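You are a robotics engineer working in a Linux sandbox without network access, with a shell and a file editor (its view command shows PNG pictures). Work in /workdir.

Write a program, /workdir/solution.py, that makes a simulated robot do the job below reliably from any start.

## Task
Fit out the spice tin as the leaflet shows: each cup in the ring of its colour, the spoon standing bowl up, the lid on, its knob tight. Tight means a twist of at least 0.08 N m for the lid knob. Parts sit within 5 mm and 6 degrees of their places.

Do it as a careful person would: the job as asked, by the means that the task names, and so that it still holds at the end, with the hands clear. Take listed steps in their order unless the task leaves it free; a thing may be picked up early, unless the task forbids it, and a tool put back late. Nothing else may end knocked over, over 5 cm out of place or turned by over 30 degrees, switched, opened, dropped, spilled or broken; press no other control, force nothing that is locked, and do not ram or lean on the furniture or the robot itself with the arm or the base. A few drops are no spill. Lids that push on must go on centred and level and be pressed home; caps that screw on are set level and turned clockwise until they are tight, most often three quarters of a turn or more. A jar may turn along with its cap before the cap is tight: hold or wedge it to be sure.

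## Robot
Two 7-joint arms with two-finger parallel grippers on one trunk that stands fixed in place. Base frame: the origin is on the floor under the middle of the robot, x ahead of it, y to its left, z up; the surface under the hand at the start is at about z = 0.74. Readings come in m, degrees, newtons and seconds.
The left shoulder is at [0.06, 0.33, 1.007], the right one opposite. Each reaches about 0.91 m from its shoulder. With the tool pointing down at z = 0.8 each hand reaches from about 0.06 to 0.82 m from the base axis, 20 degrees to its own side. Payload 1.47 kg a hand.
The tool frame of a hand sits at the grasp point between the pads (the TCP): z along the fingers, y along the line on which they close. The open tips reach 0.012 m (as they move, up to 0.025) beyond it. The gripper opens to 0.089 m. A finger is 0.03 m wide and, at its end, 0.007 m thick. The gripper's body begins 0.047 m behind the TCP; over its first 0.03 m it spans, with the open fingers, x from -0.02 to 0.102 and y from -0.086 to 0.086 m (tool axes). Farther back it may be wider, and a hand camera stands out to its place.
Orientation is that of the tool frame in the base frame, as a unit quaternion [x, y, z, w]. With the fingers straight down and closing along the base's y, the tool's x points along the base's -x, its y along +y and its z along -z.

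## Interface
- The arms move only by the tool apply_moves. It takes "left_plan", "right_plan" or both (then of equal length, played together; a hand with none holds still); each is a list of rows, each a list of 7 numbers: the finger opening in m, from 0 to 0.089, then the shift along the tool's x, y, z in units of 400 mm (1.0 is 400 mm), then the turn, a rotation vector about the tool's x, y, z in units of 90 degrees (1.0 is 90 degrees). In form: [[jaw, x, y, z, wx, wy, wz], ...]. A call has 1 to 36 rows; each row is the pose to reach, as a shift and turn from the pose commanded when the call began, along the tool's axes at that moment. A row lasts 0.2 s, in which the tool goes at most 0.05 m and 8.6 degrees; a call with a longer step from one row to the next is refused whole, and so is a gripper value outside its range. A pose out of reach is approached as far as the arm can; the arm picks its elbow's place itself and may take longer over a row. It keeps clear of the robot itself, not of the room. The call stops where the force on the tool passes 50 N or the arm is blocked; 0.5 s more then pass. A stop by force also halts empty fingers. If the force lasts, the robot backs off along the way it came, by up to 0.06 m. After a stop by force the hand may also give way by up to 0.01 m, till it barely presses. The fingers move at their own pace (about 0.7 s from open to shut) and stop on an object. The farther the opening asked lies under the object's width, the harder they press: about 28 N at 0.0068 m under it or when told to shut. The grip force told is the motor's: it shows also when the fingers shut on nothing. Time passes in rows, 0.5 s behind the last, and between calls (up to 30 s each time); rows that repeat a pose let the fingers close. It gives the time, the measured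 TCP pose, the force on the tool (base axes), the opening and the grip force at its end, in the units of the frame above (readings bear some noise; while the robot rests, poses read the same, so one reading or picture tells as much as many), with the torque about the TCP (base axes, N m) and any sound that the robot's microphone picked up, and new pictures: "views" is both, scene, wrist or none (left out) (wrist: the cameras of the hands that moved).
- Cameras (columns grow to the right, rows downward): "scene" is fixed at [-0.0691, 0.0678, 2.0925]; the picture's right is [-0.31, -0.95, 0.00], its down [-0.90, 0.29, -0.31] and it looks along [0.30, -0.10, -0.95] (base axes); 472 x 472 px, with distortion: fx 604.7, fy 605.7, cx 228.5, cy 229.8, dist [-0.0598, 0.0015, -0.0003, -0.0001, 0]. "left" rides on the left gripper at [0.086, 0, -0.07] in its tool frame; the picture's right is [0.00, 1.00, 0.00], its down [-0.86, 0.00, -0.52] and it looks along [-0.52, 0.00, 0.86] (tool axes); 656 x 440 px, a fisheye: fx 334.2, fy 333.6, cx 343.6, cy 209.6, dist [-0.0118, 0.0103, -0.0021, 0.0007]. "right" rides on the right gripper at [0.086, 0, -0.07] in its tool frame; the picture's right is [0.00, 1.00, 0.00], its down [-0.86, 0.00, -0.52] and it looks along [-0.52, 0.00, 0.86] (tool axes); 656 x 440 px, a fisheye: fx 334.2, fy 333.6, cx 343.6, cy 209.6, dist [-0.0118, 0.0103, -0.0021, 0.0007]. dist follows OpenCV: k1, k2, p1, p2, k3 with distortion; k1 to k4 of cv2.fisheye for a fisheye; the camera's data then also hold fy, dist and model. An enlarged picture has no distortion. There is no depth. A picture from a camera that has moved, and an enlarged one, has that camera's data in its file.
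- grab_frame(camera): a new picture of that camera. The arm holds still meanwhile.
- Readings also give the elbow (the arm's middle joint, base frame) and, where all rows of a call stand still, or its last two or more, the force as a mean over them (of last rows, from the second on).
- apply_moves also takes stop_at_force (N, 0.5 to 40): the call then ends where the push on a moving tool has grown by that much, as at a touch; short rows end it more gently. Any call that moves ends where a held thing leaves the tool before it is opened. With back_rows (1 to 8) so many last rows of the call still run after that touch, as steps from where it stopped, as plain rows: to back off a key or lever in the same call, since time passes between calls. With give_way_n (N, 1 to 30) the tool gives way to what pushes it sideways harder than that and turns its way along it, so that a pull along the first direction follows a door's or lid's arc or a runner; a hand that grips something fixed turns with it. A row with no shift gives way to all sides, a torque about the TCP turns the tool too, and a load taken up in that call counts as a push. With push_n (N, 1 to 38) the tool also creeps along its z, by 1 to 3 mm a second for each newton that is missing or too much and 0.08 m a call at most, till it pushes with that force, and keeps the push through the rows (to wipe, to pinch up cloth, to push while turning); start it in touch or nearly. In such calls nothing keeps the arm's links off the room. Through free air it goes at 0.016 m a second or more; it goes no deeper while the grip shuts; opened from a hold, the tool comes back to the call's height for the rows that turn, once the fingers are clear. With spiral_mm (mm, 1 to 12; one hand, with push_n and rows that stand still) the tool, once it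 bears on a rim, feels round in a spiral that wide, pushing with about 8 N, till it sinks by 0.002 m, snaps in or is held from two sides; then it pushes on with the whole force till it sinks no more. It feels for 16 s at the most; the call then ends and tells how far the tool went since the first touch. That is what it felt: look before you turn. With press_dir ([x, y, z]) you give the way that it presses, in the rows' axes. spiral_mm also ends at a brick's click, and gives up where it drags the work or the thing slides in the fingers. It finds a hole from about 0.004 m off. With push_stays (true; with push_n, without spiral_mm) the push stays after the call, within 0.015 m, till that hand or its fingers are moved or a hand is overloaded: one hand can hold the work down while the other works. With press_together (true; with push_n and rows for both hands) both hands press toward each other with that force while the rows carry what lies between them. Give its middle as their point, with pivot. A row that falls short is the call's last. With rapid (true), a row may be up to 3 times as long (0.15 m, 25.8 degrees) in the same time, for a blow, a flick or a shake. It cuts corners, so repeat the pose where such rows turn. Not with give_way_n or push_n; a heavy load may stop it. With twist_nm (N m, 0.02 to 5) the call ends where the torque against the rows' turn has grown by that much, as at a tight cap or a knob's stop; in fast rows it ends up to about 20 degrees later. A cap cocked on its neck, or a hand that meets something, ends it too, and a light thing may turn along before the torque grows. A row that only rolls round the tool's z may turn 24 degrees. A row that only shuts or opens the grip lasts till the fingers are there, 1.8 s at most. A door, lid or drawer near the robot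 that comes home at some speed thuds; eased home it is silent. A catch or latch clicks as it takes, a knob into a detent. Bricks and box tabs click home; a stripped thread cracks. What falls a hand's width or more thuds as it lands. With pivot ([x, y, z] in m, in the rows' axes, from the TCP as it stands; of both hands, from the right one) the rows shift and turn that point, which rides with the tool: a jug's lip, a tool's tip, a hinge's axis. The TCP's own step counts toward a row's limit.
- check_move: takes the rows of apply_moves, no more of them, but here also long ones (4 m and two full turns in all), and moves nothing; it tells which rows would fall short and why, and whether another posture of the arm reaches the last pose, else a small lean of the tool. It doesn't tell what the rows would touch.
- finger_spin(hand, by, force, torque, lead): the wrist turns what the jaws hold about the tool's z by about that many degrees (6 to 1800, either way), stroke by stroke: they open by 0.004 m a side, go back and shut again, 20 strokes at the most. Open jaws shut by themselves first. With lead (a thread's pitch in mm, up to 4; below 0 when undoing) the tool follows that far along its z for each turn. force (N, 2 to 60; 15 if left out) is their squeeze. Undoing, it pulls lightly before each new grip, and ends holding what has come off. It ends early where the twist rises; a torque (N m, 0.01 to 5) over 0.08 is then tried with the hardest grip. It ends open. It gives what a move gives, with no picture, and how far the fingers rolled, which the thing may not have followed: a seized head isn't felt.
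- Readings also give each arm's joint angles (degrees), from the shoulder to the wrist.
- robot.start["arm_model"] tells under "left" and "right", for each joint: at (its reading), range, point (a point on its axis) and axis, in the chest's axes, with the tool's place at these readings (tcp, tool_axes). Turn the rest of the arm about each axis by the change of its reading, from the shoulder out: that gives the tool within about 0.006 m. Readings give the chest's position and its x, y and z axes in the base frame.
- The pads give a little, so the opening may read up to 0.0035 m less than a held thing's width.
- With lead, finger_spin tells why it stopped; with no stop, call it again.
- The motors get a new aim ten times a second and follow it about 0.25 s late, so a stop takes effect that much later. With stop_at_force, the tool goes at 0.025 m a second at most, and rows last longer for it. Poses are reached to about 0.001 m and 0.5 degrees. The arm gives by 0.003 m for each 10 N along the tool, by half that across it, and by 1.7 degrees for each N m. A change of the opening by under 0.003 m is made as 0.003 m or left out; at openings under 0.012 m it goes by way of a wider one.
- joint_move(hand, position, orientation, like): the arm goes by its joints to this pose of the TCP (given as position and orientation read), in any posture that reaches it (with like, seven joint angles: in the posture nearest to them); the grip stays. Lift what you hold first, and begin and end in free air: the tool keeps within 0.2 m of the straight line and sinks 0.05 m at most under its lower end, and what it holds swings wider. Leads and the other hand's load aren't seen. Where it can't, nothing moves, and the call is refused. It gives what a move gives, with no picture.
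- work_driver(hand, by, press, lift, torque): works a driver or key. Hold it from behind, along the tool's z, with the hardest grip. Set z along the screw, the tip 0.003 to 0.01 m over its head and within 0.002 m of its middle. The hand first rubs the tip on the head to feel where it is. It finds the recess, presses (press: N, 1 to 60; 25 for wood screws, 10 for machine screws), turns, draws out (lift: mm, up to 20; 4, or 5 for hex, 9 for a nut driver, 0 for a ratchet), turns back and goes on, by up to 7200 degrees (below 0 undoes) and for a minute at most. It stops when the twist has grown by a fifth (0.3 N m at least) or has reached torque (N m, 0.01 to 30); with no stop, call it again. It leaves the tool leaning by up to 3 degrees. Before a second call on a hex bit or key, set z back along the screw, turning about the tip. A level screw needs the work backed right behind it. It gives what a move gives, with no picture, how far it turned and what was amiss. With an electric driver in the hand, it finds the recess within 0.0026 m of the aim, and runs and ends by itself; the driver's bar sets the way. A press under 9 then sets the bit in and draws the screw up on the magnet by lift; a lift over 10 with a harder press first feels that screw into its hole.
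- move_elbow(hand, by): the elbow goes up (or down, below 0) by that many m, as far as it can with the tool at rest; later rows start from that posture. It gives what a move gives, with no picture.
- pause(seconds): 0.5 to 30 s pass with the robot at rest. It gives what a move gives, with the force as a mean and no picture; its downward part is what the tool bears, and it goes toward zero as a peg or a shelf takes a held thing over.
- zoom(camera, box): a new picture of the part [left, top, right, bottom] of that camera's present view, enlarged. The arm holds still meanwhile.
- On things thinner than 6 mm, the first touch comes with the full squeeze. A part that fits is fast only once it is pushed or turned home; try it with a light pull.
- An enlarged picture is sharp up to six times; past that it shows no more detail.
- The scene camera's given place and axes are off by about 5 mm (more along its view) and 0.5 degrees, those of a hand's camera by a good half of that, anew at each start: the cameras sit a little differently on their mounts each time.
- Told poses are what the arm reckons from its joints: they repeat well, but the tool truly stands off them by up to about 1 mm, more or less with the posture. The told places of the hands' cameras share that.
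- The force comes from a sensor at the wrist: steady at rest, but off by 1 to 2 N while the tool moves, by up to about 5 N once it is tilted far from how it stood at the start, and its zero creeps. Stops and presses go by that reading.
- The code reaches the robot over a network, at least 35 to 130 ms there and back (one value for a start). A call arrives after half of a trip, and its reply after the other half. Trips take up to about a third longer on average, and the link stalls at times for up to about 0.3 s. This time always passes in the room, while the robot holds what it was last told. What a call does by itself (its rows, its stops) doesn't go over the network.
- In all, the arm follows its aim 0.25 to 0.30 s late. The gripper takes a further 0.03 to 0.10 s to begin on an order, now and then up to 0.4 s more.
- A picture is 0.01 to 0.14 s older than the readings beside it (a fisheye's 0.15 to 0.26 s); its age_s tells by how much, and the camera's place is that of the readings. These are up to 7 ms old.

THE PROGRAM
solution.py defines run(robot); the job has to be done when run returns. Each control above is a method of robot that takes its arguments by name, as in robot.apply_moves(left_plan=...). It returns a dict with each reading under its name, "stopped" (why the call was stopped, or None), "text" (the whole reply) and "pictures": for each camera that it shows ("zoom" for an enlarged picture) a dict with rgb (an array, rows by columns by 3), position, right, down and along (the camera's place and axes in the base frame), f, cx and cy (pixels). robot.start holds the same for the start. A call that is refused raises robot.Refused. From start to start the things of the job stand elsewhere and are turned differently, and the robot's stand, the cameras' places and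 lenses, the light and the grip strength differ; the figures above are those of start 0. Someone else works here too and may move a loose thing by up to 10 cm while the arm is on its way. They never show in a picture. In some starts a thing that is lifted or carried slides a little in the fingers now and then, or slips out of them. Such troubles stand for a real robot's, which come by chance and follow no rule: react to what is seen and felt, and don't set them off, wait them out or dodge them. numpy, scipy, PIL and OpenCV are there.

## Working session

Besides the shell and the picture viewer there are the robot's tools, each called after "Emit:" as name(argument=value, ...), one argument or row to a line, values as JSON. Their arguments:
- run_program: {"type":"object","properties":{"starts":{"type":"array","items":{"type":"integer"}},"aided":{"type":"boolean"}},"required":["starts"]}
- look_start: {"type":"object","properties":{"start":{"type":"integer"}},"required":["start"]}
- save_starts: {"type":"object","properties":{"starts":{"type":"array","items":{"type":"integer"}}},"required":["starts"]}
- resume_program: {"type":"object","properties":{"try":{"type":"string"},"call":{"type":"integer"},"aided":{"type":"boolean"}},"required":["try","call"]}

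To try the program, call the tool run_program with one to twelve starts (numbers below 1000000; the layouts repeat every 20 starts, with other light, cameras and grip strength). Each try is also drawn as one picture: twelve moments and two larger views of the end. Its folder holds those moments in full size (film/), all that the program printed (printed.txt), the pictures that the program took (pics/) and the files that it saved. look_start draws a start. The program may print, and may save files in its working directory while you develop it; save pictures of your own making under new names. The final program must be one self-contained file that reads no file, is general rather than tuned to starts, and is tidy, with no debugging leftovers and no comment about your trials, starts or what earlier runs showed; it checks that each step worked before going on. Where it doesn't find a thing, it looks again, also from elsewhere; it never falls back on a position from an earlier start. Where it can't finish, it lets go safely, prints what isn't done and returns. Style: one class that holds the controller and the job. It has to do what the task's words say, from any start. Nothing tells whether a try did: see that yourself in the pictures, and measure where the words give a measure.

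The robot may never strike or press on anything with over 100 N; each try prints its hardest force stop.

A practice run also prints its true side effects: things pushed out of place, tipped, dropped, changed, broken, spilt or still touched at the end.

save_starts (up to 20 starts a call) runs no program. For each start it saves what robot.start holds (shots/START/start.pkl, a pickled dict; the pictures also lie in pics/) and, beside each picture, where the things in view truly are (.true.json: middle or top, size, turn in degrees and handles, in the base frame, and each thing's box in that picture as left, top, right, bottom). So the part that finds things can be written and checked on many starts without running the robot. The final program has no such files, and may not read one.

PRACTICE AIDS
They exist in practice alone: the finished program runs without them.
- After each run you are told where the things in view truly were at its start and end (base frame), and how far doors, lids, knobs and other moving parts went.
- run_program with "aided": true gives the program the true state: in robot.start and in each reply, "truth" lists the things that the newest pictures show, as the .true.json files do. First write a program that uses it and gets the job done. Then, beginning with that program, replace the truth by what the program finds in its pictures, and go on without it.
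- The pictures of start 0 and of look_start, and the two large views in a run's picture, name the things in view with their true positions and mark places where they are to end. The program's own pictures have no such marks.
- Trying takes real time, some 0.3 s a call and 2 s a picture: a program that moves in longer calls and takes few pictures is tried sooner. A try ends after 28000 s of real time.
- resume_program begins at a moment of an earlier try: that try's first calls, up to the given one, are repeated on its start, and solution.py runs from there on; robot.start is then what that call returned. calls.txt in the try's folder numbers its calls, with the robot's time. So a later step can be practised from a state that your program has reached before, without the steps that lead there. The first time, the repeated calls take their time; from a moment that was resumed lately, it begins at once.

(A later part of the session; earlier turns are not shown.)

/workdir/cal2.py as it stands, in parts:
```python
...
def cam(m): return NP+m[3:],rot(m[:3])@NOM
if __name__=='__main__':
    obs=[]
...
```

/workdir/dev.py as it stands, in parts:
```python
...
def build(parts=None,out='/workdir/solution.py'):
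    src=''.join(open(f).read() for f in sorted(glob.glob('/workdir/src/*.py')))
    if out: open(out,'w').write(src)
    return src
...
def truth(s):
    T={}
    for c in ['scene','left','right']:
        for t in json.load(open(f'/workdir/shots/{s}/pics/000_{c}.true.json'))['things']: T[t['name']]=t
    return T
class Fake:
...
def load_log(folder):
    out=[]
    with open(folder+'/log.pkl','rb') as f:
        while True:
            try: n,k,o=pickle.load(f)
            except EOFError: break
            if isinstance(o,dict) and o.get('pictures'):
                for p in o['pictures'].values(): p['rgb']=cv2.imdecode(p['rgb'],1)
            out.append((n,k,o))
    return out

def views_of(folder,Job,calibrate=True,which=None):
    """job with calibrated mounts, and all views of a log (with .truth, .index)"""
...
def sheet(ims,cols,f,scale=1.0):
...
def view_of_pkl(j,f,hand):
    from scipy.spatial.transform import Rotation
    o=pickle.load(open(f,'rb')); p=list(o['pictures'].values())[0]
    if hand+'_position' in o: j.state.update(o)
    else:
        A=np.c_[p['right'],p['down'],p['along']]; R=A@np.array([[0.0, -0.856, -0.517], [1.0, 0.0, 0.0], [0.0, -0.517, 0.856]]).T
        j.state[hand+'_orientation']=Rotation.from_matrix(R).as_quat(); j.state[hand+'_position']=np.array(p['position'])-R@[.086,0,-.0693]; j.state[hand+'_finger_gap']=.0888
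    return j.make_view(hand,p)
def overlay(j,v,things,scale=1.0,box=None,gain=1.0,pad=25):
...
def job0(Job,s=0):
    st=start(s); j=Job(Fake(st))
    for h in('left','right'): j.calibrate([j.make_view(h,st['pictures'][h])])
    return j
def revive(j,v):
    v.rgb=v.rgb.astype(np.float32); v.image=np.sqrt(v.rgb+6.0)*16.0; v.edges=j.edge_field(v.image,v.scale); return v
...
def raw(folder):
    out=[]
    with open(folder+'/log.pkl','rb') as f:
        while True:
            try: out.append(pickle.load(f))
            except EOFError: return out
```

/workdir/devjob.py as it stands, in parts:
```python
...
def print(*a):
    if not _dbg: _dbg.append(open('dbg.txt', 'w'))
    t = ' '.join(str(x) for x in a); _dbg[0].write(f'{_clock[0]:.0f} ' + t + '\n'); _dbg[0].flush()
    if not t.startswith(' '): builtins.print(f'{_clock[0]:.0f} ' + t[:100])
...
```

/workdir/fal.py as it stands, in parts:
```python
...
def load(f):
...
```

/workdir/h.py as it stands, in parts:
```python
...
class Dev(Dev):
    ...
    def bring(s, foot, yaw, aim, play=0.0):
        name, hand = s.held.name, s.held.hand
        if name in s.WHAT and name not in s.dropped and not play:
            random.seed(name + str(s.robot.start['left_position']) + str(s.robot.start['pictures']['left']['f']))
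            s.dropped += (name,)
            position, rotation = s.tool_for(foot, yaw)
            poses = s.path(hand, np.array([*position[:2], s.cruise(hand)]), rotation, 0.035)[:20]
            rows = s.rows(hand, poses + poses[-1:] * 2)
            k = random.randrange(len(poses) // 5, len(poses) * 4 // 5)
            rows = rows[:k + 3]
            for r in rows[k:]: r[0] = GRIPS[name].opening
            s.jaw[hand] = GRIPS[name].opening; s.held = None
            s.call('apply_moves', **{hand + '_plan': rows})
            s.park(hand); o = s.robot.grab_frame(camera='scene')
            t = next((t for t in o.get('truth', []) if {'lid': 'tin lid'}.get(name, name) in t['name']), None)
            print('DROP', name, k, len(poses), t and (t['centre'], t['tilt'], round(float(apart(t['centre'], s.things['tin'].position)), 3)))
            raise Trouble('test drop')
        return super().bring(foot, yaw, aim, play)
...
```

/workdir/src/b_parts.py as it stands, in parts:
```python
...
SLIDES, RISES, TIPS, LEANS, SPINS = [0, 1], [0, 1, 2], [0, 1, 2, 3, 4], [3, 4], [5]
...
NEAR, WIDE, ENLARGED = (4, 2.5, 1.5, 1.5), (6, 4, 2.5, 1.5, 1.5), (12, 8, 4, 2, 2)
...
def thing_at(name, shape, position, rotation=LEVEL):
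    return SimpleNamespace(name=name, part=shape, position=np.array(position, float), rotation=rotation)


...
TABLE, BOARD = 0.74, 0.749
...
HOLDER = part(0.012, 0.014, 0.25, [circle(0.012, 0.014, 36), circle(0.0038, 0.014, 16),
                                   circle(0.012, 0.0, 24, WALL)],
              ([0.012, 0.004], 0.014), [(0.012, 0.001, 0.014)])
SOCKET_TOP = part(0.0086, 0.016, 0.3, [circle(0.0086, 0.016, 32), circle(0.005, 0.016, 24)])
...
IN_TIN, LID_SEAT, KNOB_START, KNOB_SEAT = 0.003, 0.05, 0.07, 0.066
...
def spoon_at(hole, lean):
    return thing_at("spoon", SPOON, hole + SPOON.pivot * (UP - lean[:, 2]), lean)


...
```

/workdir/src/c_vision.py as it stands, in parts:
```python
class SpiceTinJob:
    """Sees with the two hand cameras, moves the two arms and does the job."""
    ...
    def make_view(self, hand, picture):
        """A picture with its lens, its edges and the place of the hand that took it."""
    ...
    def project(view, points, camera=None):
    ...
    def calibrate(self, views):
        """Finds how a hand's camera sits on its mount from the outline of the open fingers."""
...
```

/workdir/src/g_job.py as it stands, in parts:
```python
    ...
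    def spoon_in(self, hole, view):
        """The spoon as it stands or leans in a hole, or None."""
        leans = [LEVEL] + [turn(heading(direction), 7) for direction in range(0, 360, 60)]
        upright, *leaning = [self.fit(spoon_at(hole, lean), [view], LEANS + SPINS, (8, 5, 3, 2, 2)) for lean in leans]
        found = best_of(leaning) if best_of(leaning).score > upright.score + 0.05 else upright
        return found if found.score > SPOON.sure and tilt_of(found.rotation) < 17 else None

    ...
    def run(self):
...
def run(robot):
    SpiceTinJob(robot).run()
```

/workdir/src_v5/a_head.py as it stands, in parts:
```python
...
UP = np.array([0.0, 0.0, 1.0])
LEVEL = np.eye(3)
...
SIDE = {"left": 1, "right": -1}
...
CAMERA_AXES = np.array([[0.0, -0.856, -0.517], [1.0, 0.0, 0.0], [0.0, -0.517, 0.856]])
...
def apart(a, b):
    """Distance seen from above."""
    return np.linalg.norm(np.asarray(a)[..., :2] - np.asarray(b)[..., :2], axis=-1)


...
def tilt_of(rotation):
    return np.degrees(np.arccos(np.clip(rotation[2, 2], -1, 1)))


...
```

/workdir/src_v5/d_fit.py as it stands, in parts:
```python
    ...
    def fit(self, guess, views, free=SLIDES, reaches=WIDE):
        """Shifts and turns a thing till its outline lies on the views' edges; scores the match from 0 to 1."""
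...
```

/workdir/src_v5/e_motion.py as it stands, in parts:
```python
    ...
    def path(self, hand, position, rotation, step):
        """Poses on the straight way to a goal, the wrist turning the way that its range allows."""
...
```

View /workdir/v_401.png

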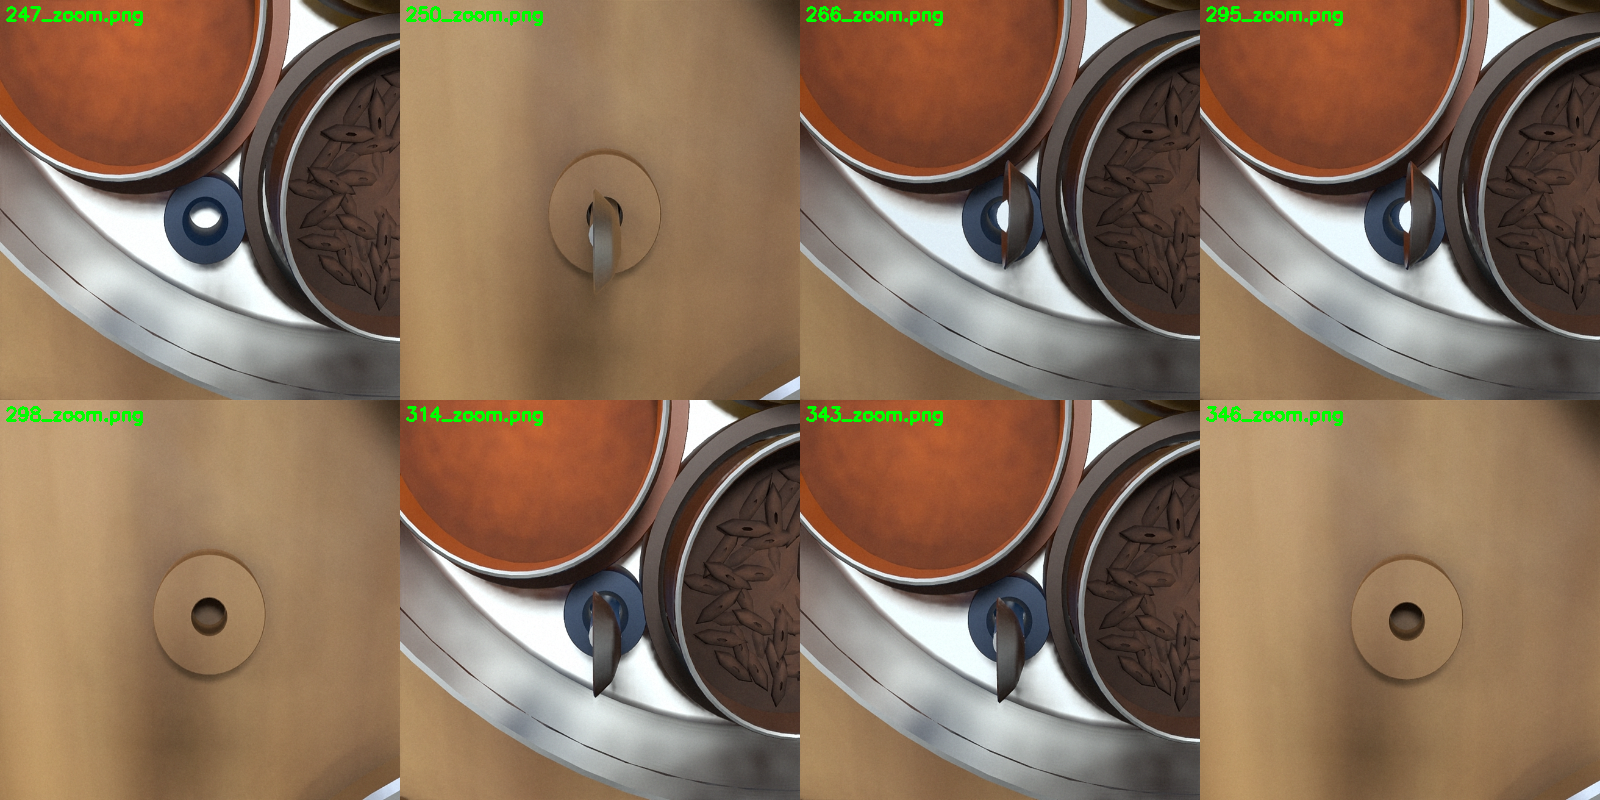

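View /workdir/v_405.png

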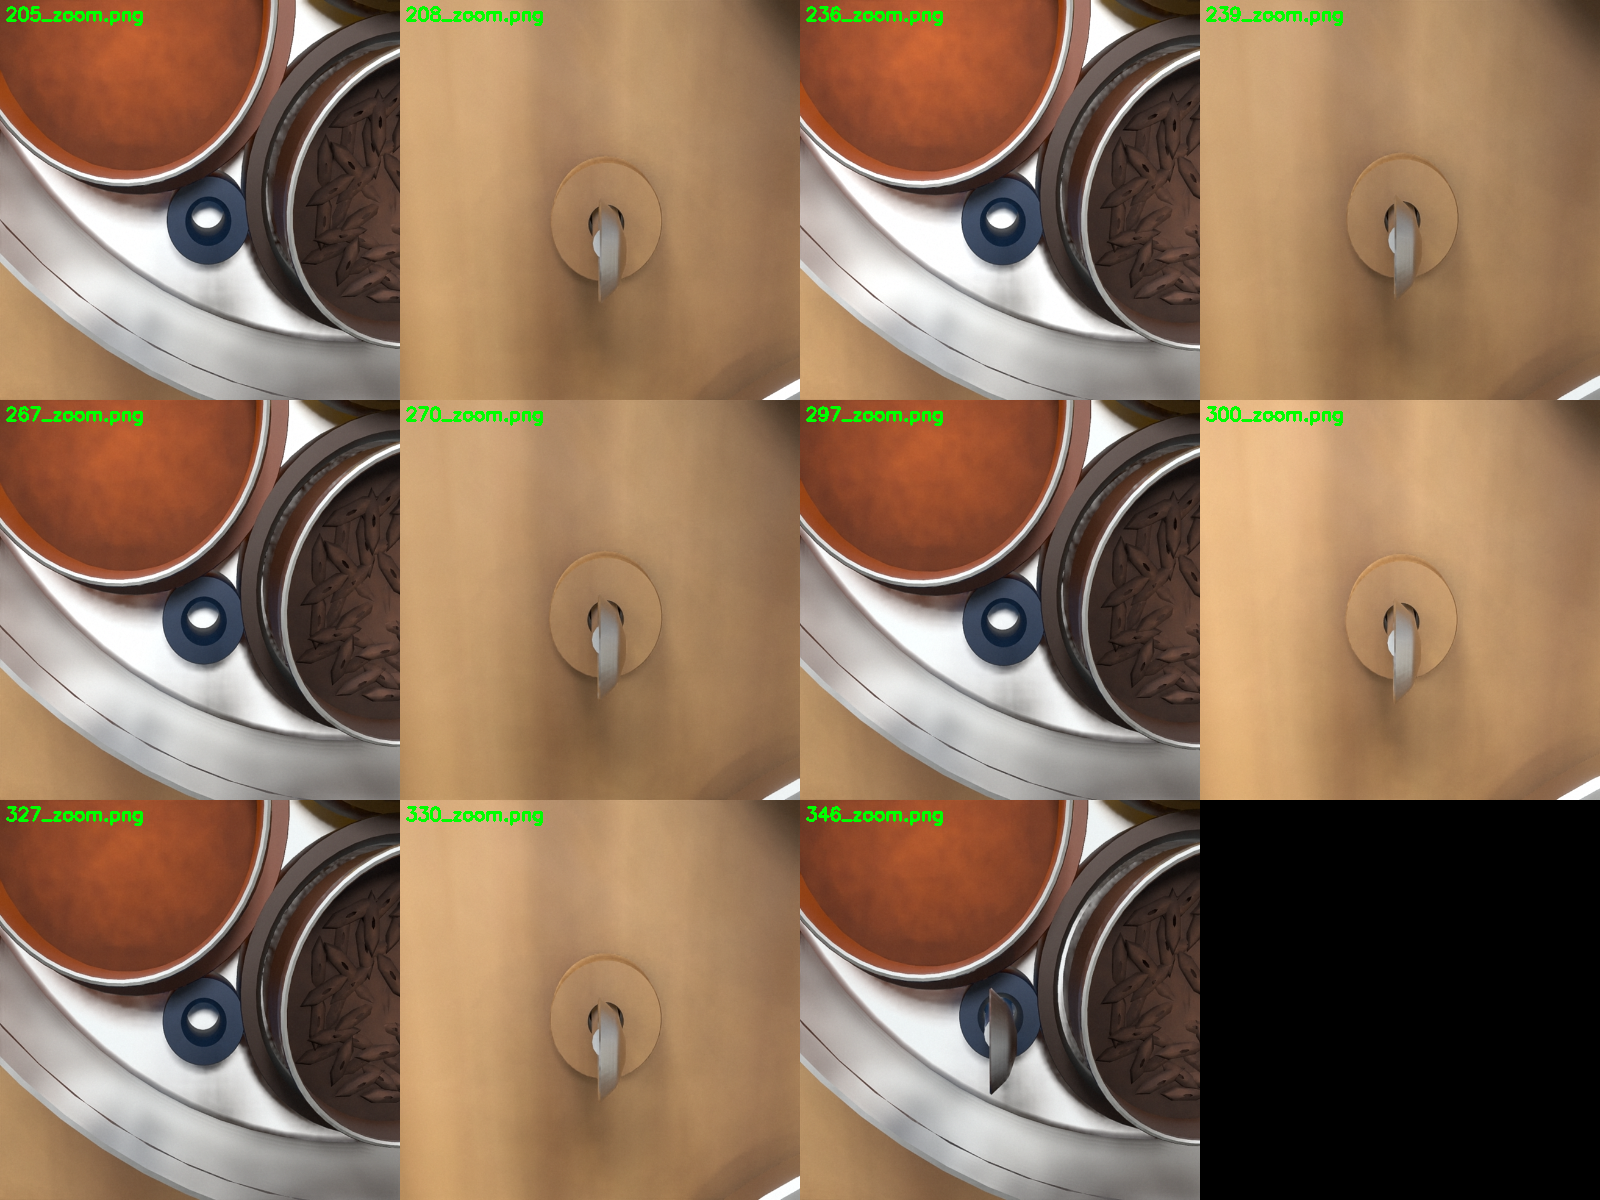

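View /workdir/v_411.png

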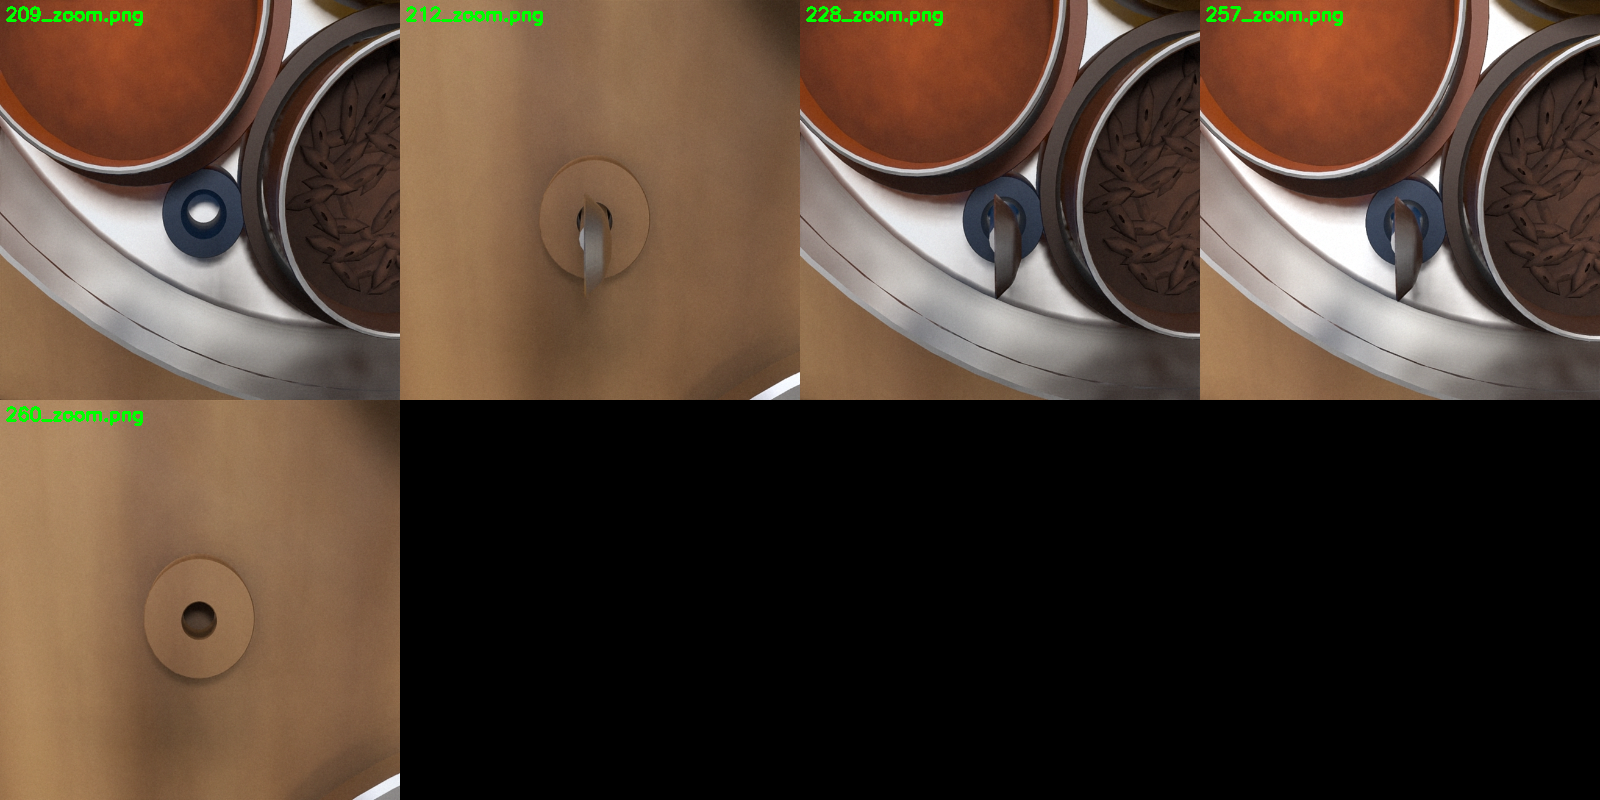

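```bash
cd /workdir && cat runs/047_start405/pics/208_zoom.json; echo; cat runs/047_start405/pics/206_*.json; echo; ls runs/047_start405/pics | head -30 | tr '\n' ' '; grep -h spoon_in runs/044_*/dbg.txt runs/024_*/dbg.txt | cut -c1-170 | head -80; cat v_spoon.png >/dev/null; grep -l -i spoon t*.py
```

```text
{"position": [0.3609, -0.2567, 0.9373], "right": [1.0, 0.0, -0.0035], "down": [0.0019, -0.8549, 0.5189], "along": [-0.0029, -0.5189, -0.8549], "f": 1221.5, "cx": 306.0, "cy": 887.8, "age_s": 0.204}
{"position": [0.4199, -0.1963, 0.9383], "right": [1.0, -0.0006, -0.0], "down": [-0.0004, -0.8574, 0.5147], "along": [-0.0004, -0.5147, -0.8574], "f": 334.2, "cx": 343.6, "cy": 209.6, "fy": 333.6, "dist": [-0.0118, 0.0103, -0.0021, 0.0007], "model": "fisheye", "age_s": 0.221}
000_left.json 000_left.png 000_right.json 000_right.png 000_scene.json 000_scene.png 007_left.json 007_left.png 009_left.json 009_left.png 012_left.json 012_left.png 014_left.json 014_left.png 017_left.json 017_left.png 021_right.json 021_right.png 023_right.json 023_right.png 026_right.json 026_right.png 028_right.json 028_right.png 031_right.json 031_right.png 035_right.json 035_right.png 038_right.json 038_right.png 282    spoon_in [ 0.5711 -0.1762  0.752 ] None
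284    spoon_in [ 0.5116 -0.2354  0.749 ] ('spoon [ 0.5116 -0.2355  0.749 ] tilt 1.0 s 0.45/6.00', array([0.4, 0.9]))
304    spoon_in [ 0.571  -0.1763  0.752 ] ('spoon [ 0.5709 -0.1764  0.752 ] tilt 1.7 s 0.41/6.25', array([1. , 1.3]))
288    spoon_in [ 0.4693 -0.0743  0.752 ] None
290    spoon_in [ 0.4107 -0.1354  0.749 ] ('spoon [ 0.4107 -0.1355  0.749 ] tilt 0.9 s 0.45/6.25', array([0.4, 0.8]))
312    spoon_in [ 0.4695 -0.0744  0.752 ] ('spoon [ 0.4696 -0.0745  0.752 ] tilt 1.3 s 0.31/6.25', array([-0.9,  0.9]))
285    spoon_in [ 0.4685 -0.0765  0.752 ] None
287    spoon_in [ 0.4111 -0.1348  0.749 ] ('spoon [ 0.4111 -0.1351  0.749 ] tilt 2.1 s 0.36/6.00', array([-0.7,  2. ]))
308    spoon_in [ 0.4681 -0.0774  0.752 ] ('spoon [ 0.4681 -0.0775  0.752 ] tilt 1.1 s 0.47/6.00', array([0.1, 1.1]))
272    spoon_in [ 0.5207 -0.1763  0.752 ] None
274    spoon_in [ 0.461  -0.2348  0.749 ] ('spoon [ 0.461  -0.2349  0.749 ] tilt 1.0 s 0.46/6.25', array([0.1, 1. ]))
295    spoon_in [ 0.5211 -0.1761  0.752 ] ('spoon [ 0.521 -0.176  0.752] tilt 1.5 s 0.45/6.25', array([ 0.7, -1.2]))
439    spoon_in [ 0.52   -0.1272  0.752 ] None
441    spoon_in [ 0.4613 -0.1852  0.749 ] ('spoon [ 0.4613 -0.1853  0.749 ] tilt 0.7 s 0.32/6.00', array([0. , 0.7]))
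462    spoon_in [ 0.5199 -0.1275  0.752 ] ('spoon [ 0.5198 -0.1274  0.752 ] tilt 1.2 s 0.33/6.00', array([ 1. , -0.5]))
293    spoon_in [ 0.5709 -0.0778  0.752 ] None
295    spoon_in [ 0.5119 -0.1357  0.749 ] ('spoon [ 0.5119 -0.1357  0.749 ] tilt 0.3 s 0.41/6.25', array([0. , 0.3]))
316    spoon_in [ 0.571  -0.0786  0.752 ] ('spoon [ 0.571  -0.0788  0.752 ] tilt 1.2 s 0.36/6.00', array([-0.3,  1.1]))
371    spoon_in [ 0.5199 -0.024   0.752 ] None
373    spoon_in [ 0.4611 -0.0852  0.749 ] ('spoon [ 0.4611 -0.0854  0.749 ] tilt 1.1 s 0.32/6.25', array([0. , 1.1]))
395    spoon_in [ 0.5191 -0.0241  0.752 ] ('spoon [ 0.519  -0.0241  0.752 ] tilt 1.2 s 0.27/6.25', array([ 1.2, -0.2]))
399    spoon_in [ 0.5193 -0.1255  0.752 ] None
401    spoon_in [ 0.4615 -0.185   0.749 ] ('spoon [ 0.4615 -0.1851  0.749 ] tilt 1.0 s 0.36/6.00', array([0.3, 0.9]))
424    spoon_in [ 0.5199 -0.1263  0.752 ] ('spoon [ 0.5199 -0.1266  0.752 ] tilt 2.5 s 0.35/6.25', array([-0.5,  2.5]))
351    spoon_in [ 0.4687 -0.174   0.752 ] None
353    spoon_in [ 0.4107 -0.2338  0.749 ] ('spoon [ 0.4106 -0.2338  0.749 ] tilt 0.4 s 0.44/6.25', array([0.3, 0.2]))
374    spoon_in [ 0.4691 -0.1749  0.752 ] ('spoon [ 0.4691 -0.1748  0.752 ] tilt 0.1 s 0.49/6.00', array([-0.1, -0. ]))
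358    spoon_in [ 0.4161 -0.0739  0.752 ] None
360    spoon_in [ 0.3606 -0.1345  0.749 ] ('spoon [ 0.3606 -0.1343  0.749 ] tilt 1.3 s 0.48/6.25', array([ 0.3, -1.3]))
383    spoon_in [ 0.4161 -0.0738  0.752 ] ('spoon [ 0.4162 -0.0736  0.752 ] tilt 1.7 s 0.33/6.00', array([-0.4, -1.6]))
284    spoon_in [ 0.5193 -0.1272  0.752 ] None
286    spoon_in [ 0.4622 -0.1857  0.749 ] ('spoon [ 0.4622 -0.1858  0.749 ] tilt 1.0 s 0.39/6.00', array([-0.1,  1. ]))
308    spoon_in [ 0.5194 -0.1276  0.752 ] ('spoon [ 0.5194 -0.1277  0.752 ] tilt 0.7 s 0.51/6.00', array([-0.3,  0.6]))
332    spoon_in [ 0.47   -0.1759  0.752 ] None
333    spoon_in [ 0.4112 -0.2346  0.749 ] ('spoon [ 0.4111 -0.2347  0.749 ] tilt 0.7 s 0.47/6.00', array([0.5, 0.5]))
355    spoon_in [ 0.4698 -0.1755  0.752 ] ('spoon [ 0.4697 -0.1757  0.752 ] tilt 1.7 s 0.36/6.00', array([1.1, 1.3]))
322    spoon_in [ 0.4178 -0.0753  0.752 ] None
324    spoon_in [ 0.3599 -0.1346  0.749 ] ('spoon [ 0.3599 -0.1348  0.749 ] tilt 1.9 s 0.39/6.25', array([0.3, 1.9]))
346    spoon_in [ 0.4172 -0.0754  0.752 ] ('spoon [ 0.4173 -0.0754  0.752 ] tilt 0.7 s 0.36/6.25', array([-0.6, -0.5]))
340    spoon_in [ 0.4168 -0.0728  0.752 ] None
341    spoon_in [ 0.361 -0.134  0.749] ('spoon [ 0.3609 -0.1338  0.749 ] tilt 1.4 s 0.43/6.25', array([ 0.7, -1.3]))
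363    spoon_in [ 0.4169 -0.073   0.752 ] ('spoon [ 0.4169 -0.073   0.752 ] tilt 0.2 s 0.48/6.25', array([-0.1,  0.2]))
271    spoon_in [ 0.5198 -0.1277  0.752 ] None
273    spoon_in [ 0.462  -0.1854  0.749 ] ('spoon [ 0.462  -0.1855  0.749 ] tilt 0.7 s 0.36/6.00', array([-0.2,  0.7]))
295    spoon_in [ 0.5192 -0.1279  0.752 ] ('spoon [ 0.5192 -0.1281  0.752 ] tilt 1.6 s 0.45/6.00', array([-0.1,  1.6]))
275    spoon_in [ 0.4703 -0.1731  0.752 ] None
277    spoon_in [ 0.4118 -0.2339  0.749 ] ('spoon [ 0.4117 -0.234   0.749 ] tilt 0.7 s 0.40/6.25', array([0.4, 0.5]))
298    spoon_in [ 0.4708 -0.1735  0.752 ] ('spoon [ 0.4709 -0.1735  0.752 ] tilt 0.8 s 0.30/6.25', array([-0.7,  0.4]))
316    spoon_in [ 0.5199 -0.2259  0.752 ] None
318    spoon_in [ 0.4616 -0.2857  0.749 ] ('spoon [ 0.4615 -0.2857  0.749 ] tilt 0.6 s 0.45/6.00', array([0.1, 0.6]))
339    spoon_in [ 0.5206 -0.2264  0.752 ] ('spoon [ 0.5207 -0.2266  0.752 ] tilt 1.5 s 0.33/6.00', array([-0.8,  1.3]))
260    spoon_in [ 0.5183 -0.2247  0.752 ] None
262    spoon_in [ 0.4609 -0.2849  0.749 ] ('spoon [ 0.4609 -0.285   0.749 ] tilt 1.0 s 0.43/6.00', array([0.5, 0.9]))
284    spoon_in [ 0.5174 -0.2249  0.752 ] ('spoon [ 0.5174 -0.2251  0.752 ] tilt 1.8 s 0.47/6.00', array([0.2, 1.8]))
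268    spoon_in [ 0.5201 -0.2251  0.752 ] None
269    spoon_in [ 0.4611 -0.2847  0.749 ] ('spoon [ 0.4611 -0.2847  0.749 ] tilt 0.7 s 0.39/6.00', array([-0.2,  0.7]))
291    spoon_in [ 0.5201 -0.2251  0.752 ] ('spoon [ 0.5203 -0.2251  0.752 ] tilt 1.2 s 0.30/6.25', array([-1.1,  0.3]))
280    spoon_in [ 0.4193 -0.1733  0.752 ] None
282    spoon_in [ 0.3613 -0.2349  0.749 ] ('spoon [ 0.3612 -0.235   0.749 ] tilt 0.6 s 0.36/6.25', array([0.3, 0.5]))
304    spoon_in [ 0.4202 -0.1735  0.752 ] ('spoon [ 0.4203 -0.1743  0.7521] tilt 6.9 s 0.42/6.25', array([-0.9,  6.8]))
353    spoon_in [ 0.4195 -0.1733  0.752 ] ('spoon [ 0.4195 -0.1733  0.752 ] tilt 0.1 s 0.48/6.25', array([-0. ,  0.1]))
355    spoon_in [ 0.3613 -0.2352  0.749 ] None
435    spoon_in [ 0.4163 -0.0757  0.752 ] None
437    spoon_in [ 0.3609 -0.135   0.749 ] ('spoon [ 0.3609 -0.1348  0.749 ] tilt 1.1 s 0.40/6.25', array([ 0.4, -1. ]))
458    spoon_in [ 0.4156 -0.0757  0.752 ] ('spoon [ 0.4157 -0.0757  0.752 ] tilt 0.3 s 0.40/6.25', array([-0.2, -0.2]))
257    spoon_in [ 0.4191 -0.2248  0.752 ] None
259    spoon_in [ 0.3612 -0.2851  0.749 ] ('spoon [ 0.3611 -0.2852  0.749 ] tilt 0.8 s 0.42/6.25', array([0.3, 0.8]))
279    spoon_in [ 0.4192 -0.225   0.752 ] ('spoon [ 0.4192 -0.225   0.752 ] tilt 0.2 s 0.47/6.25', array([ 0. , -0.2]))
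346    spoon_in [ 0.4165 -0.073   0.752 ] None
348    spoon_in [ 0.3615 -0.1338  0.749 ] ('spoon [ 0.3617 -0.1339  0.749 ] tilt 1.2 s 0.33/6.25', array([-0.9,  0.7]))
369    spoon_in [ 0.4174 -0.0742  0.752 ] ('spoon [ 0.4174 -0.074   0.752 ] tilt 1.7 s 0.40/6.00', array([-0.6, -1.6]))
t10.py
t14.py
t18.py
t19.py
t2.py
t20.py
t24.py
t25.py
t26.py
t27.py
t28.py
t29.py
t3.py
t36.py
t4.py
```

```bash
cd /workdir && cat > t40.py <<'E'
"""collects all spoon zoom views: from logs (with truth) and from unaided pics -> spoons.pkl"""
import glob,os,json,pickle,numpy as np,cv2
from multiprocessing import Pool
from dev import *
from scipy.spatial.transform import Rotation
exec(build(out=None))
def pic(f):
    d=json.load(open(f[:-4]+'.json')); d['rgb']=cv2.imread(f)[:,:,::-1].copy(); return d
def set_pose(j,h,p,gap=.0888):
    A=np.c_[p['right'],p['down'],p['along']]; u,_,vt=np.linalg.svd(A@CAMERA_AXES.T); R=u@vt
    j.state[h+'_orientation']=Rotation.from_matrix(R).as_quat(); j.state[h+'_position']=np.array(p['position'])-R@[.086,0,-.07]; j.state[h+'_finger_gap']=gap
def from_pics(folder):
    fs=sorted(glob.glob(folder+'/pics/*.png')); st={'pictures':{h:pic(f'{folder}/pics/000_{h}.png') for h in SIDE}}
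    j=SpiceTinJob(Fake(st)); out=[]
    for h in SIDE:
        vs=[]
        for f in [f for f in fs if f.endswith(h+'.png') and '000_' not in f][:5]:
            p=pic(f); set_pose(j,h,p); vs.append(j.make_view(h,p))
        j.calibrate(vs)
    for k,f in enumerate(fs):
        if 'zoom' in f:
            h=next(x for g in fs[k+1:]+fs[:k][::-1] for x in SIDE if g.endswith(x+'.png'))
            if not (k+1<len(fs) and int(fs[k+1].split('/')[-1][:3])==int(f.split('/')[-1][:3])+1):
                h=next(x for g in fs[:k][::-1] for x in SIDE if g.endswith(x+'.png'))
            p=pic(f); set_pose(j,h,p); v=j.make_view(h,p); v.truth={}; v.index=f.split('/')[-1][:3]; out.append(v)
    return j,out
def one(folder):
    try:
        if os.path.exists(folder+'/log.pkl'):
            log=raw(folder); idx=[i for i,(n,k,o) in enumerate(log) if n=='zoom']
            if not idx: return []
            first=[i for i,(n,k,o) in enumerate(log) if n=='grab_frame'][:10]
            j,vs=views_of(folder,SpiceTinJob,which=lambda i:i in idx or i in first); vs=[v for v in vs if not v.fisheye]
        else: j,vs=from_pics(folder)
    except Exception as e:
        print(folder,repr(e)); return []
    for v in vs:
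        v.rgb=v.rgb.astype('u1'); v.image=v.edges=None; v.run=folder[5:]
    return vs
if __name__=='__main__':
    F=[f for r in ('019','020','024','044','047') for f in sorted(glob.glob(f'runs/{r}_*'))]
    with Pool(4) as p: V=sum(p.map(one,F),[])
    pickle.dump(V,open('spoons.pkl','wb')); print(len(V))
E
nproc; time python3 t40.py; python3 - <<'E'
import pickle
V=pickle.load(open('/workdir/spoons.pkl','rb'))
for v in V[:3]+V[-3:]: print(v.run,v.index,v.rgb.shape,v.scale,v.truth.get('spice spoon'))
E
```

```text
2
265
019_start212 193 (656, 656, 3) 1.6409263049389435 {'name': 'spice spoon', 'centre': [0.511, -0.135, 0.777], 'size': [0.018, 0.006, 0.056], 'yaw': -90.0, 'tilt': 0, 'foot_top_z': [0.749, 0.805]}
019_start212 196 (656, 656, 3) 1.8290003744773866 {'name': 'spice spoon', 'centre': [0.511, -0.135, 0.777], 'size': [0.018, 0.006, 0.056], 'yaw': -90.0, 'tilt': 0, 'foot_top_z': [0.749, 0.805]}
019_start212 198 (656, 656, 3) 1.7600187692813452 {'name': 'spice spoon', 'centre': [0.511, -0.135, 0.777], 'size': [0.018, 0.006, 0.056], 'yaw': -90.0, 'tilt': 0, 'foot_top_z': [0.749, 0.805]}
047_start411 228 (656, 656, 3) 1.462149618910115 None
047_start411 257 (656, 656, 3) 1.4615969722041005 None
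047_start411 260 (656, 656, 3) 1.474194543188573 None
real	0m55.584s
user	1m39.552s
sys	0m6.783s
```

```bash
cd /workdir && cat > t41.py <<'E'
"""spoon dataset: adds hole + kind to each look_down view, keeps a crop-free small record"""
import pickle,numpy as np
from dev import *
exec(build(out=None))
j=job0(SpiceTinJob)
V=[v for v in pickle.load(open('spoons.pkl','rb')) if v.run[:3] in('024','044','047')]
out=[]
for v in V:
    revive(j,v); p,R=v.tool; aim=np.r_[(p+0.06*R[:,0])[:2],BOARD]
    a=j.fit(thing_at('holder',HOLDER,aim),[v],SLIDES,ENLARGED); b=j.fit(thing_at('socket',SOCKET_TOP,aim+IN_TIN*UP),[v],SLIDES,ENLARGED)
    bright=(v.rgb.min(2)>200).mean()
    v.kind='socket' if bright>0.02 else 'holder'; v.hole=(b if v.kind=='socket' else a).position; v.hs=(b if v.kind=='socket' else a).score
    t=j.spoon_in(v.hole,v); T=v.truth.get('spice spoon')
    print(v.run,v.index,v.kind,round(v.hs,2),((v.hole-aim)*1000).round(1)[:2],t and (round(t.score,2),round(tilt_of(t.rotation),1)),T and (T['tilt'],round(float(apart(T['centre'],v.hole))*1000)))
    v.rgb=v.rgb.astype('u1'); v.image=v.edges=None; out.append(v)
pickle.dump(out,open('spoons2.pkl','wb'))
E
python3 t41.py > t41.txt; grep 047_ t41.txt; wc -l t41.txt
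```

```text
047_start400 213 socket 0.49 [ 0.6 -0.2] None None
047_start400 217 holder 0.41 [ 1.2 -0.1] (np.float32(0.35), np.float64(1.4)) None
047_start400 233 socket 0.52 [ 0.2 -0.6] (np.float32(0.45), np.float64(0.3)) None
047_start401 247 socket 0.58 [ 0.7 -0.8] None None
047_start401 250 holder 0.41 [ 0.6 -0. ] (np.float32(0.4), np.float64(2.3)) None
047_start401 266 socket 0.4 [ 0.2 -0.1] (np.float32(0.28), np.float64(8.3)) None
047_start401 295 socket 0.46 [0.7 0.4] None None
047_start401 298 holder 0.33 [ 1.1 -0.5] None None
047_start401 314 socket 0.51 [-0.1 -0.2] (np.float32(0.49), np.float64(0.3)) None
047_start401 343 socket 0.52 [-0.3 -1. ] (np.float32(0.45), np.float64(0.3)) None
047_start401 346 holder 0.24 [2.4 0.1] None None
047_start402 206 holder 0.17 [1.  0.4] None None
047_start402 209 holder 0.46 [ 1.1 -0.1] (np.float32(0.49), np.float64(0.2)) None
047_start402 249 socket 0.56 [0.2 0.4] None None
047_start402 252 holder 0.42 [ 0.9 -0.2] (np.float32(0.31), np.float64(0.4)) None
047_start402 268 socket 0.5 [-0.5  0.7] (np.float32(0.47), np.float64(0.9)) None
047_start403 209 socket 0.59 [ 0.3 -0.9] None None
047_start403 212 holder 0.4 [ 0.6 -0.6] (np.float32(0.37), np.float64(0.6)) None
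047_start403 228 socket 0.53 [-0.5  0.3] (np.float32(0.42), np.float64(1.9)) None
047_start404 281 socket 0.39 [ 0.3 -0.6] None None
047_start404 285 holder 0.34 [-0.1 -2.1] (np.float32(0.38), np.float64(0.9)) None
047_start404 301 socket 0.33 [-0.3  0.1] (np.float32(0.37), np.float64(0.8)) None
047_start405 205 socket 0.59 [ 0.8 -0.6] None None
047_start405 208 holder 0.4 [ 1.9 -1. ] None None
047_start405 236 socket 0.58 [ 0.7 -1.2] None None
047_start405 239 holder 0.37 [ 0.6 -1.1] None None
047_start405 267 socket 0.56 [-0.1  0.1] None None
047_start405 270 holder 0.39 [ 1.4 -1.2] (np.float32(0.26), np.float64(7.9)) None
047_start405 297 socket 0.58 [0.6 0.2] None None
047_start405 300 holder 0.31 [ 1. -2.] None None
047_start405 327 socket 0.61 [0.1 0.3] None None
047_start405 330 holder 0.37 [ 1.5 -2.2] (np.float32(0.31), np.float64(1.4)) None
047_start405 346 socket 0.52 [-0.4  0.3] (np.float32(0.43), np.float64(0.9)) None
047_start406 214 socket 0.52 [-0.  -0.3] None None
047_start406 217 holder 0.51 [ 0.8 -0.8] (np.float32(0.44), np.float64(1.0)) None
047_start406 234 socket 0.36 [ 0.3 -1.3] (np.float32(0.36), np.float64(1.6)) None
047_start407 244 socket 0.09 [-0.3 -0.8] None None
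047_start407 247 holder 0.4 [-0.4  0.7] (np.float32(0.44), np.float64(1.1)) None
047_start407 263 socket 0.5 [0.3 0.9] (np.float32(0.47), np.float64(0.5)) None
047_start408 212 holder 0.23 [0.9 0.9] None None
047_start408 215 holder 0.46 [ 0.1 -0.7] (np.float32(0.38), np.float64(0.7)) None
047_start408 231 holder 0.14 [0.3 0.3] (np.float32(0.37), np.float64(1.0)) None
047_start409 219 holder 0.16 [1.3 0.4] None None
047_start409 222 holder 0.43 [-0.1 -0.3] (np.float32(0.4), np.float64(0.6)) None
047_start409 238 holder 0.11 [1.5 1. ] (np.float32(0.35), np.float64(1.4)) None
047_start410 209 socket 0.58 [ 1.  -0.3] None None
047_start410 212 holder 0.45 [ 0.1 -0. ] None None
047_start410 228 socket 0.51 [-0.2  1.3] (np.float32(0.48), np.float64(0.3)) None
047_start411 209 socket 0.59 [-0.1  0.5] None None
047_start411 212 holder 0.37 [ 0.  -1.1] (np.float32(0.42), np.float64(0.6)) None
047_start411 228 socket 0.52 [ 0.7 -0.8] (np.float32(0.55), np.float64(0.3)) None
047_start411 257 socket 0.5 [-0.7 -0.7] (np.float32(0.4), np.float64(0.2)) None
047_start411 260 holder 0.26 [-0.1 -1. ] None None
124 t41.txt
```

```bash
cd /workdir && cat > t42.py <<'E'
import pickle,numpy as np,sys
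from dev import *
exec(build(out=None))
j=job0(SpiceTinJob)
V=pickle.load(open('spoons2.pkl','rb'))
want=[a.split(':') for a in sys.argv[1:]]
ims=[]
for r,i in want:
    v=next(v for v in V if v.run.endswith(r) and str(v.index)==i); revive(j,v)
    up=spoon_at(v.hole,LEVEL); t=j.fit(up,[v],LEANS+SPINS,(8,5,3,2,2))
    c=j.project(v,v.hole+0.03*UP).astype(int)
    for things in ([],[up,t]):
        im=overlay(j,v,things,scale=3); im=im[c[1]*3-330:c[1]*3+330,c[0]*3-200:c[0]*3+200].copy()
        cv2.putText(im,f'{r} {i} {t.score:.2f} {tilt_of(t.rotation):.1f}',(5,20),0,.6,(0,255,0),2); ims.append(im)
sheet(ims,4,'v.png')
E
python3 t42.py 405:208 410:212 411:228 401:295
```

```text
(no output)
```

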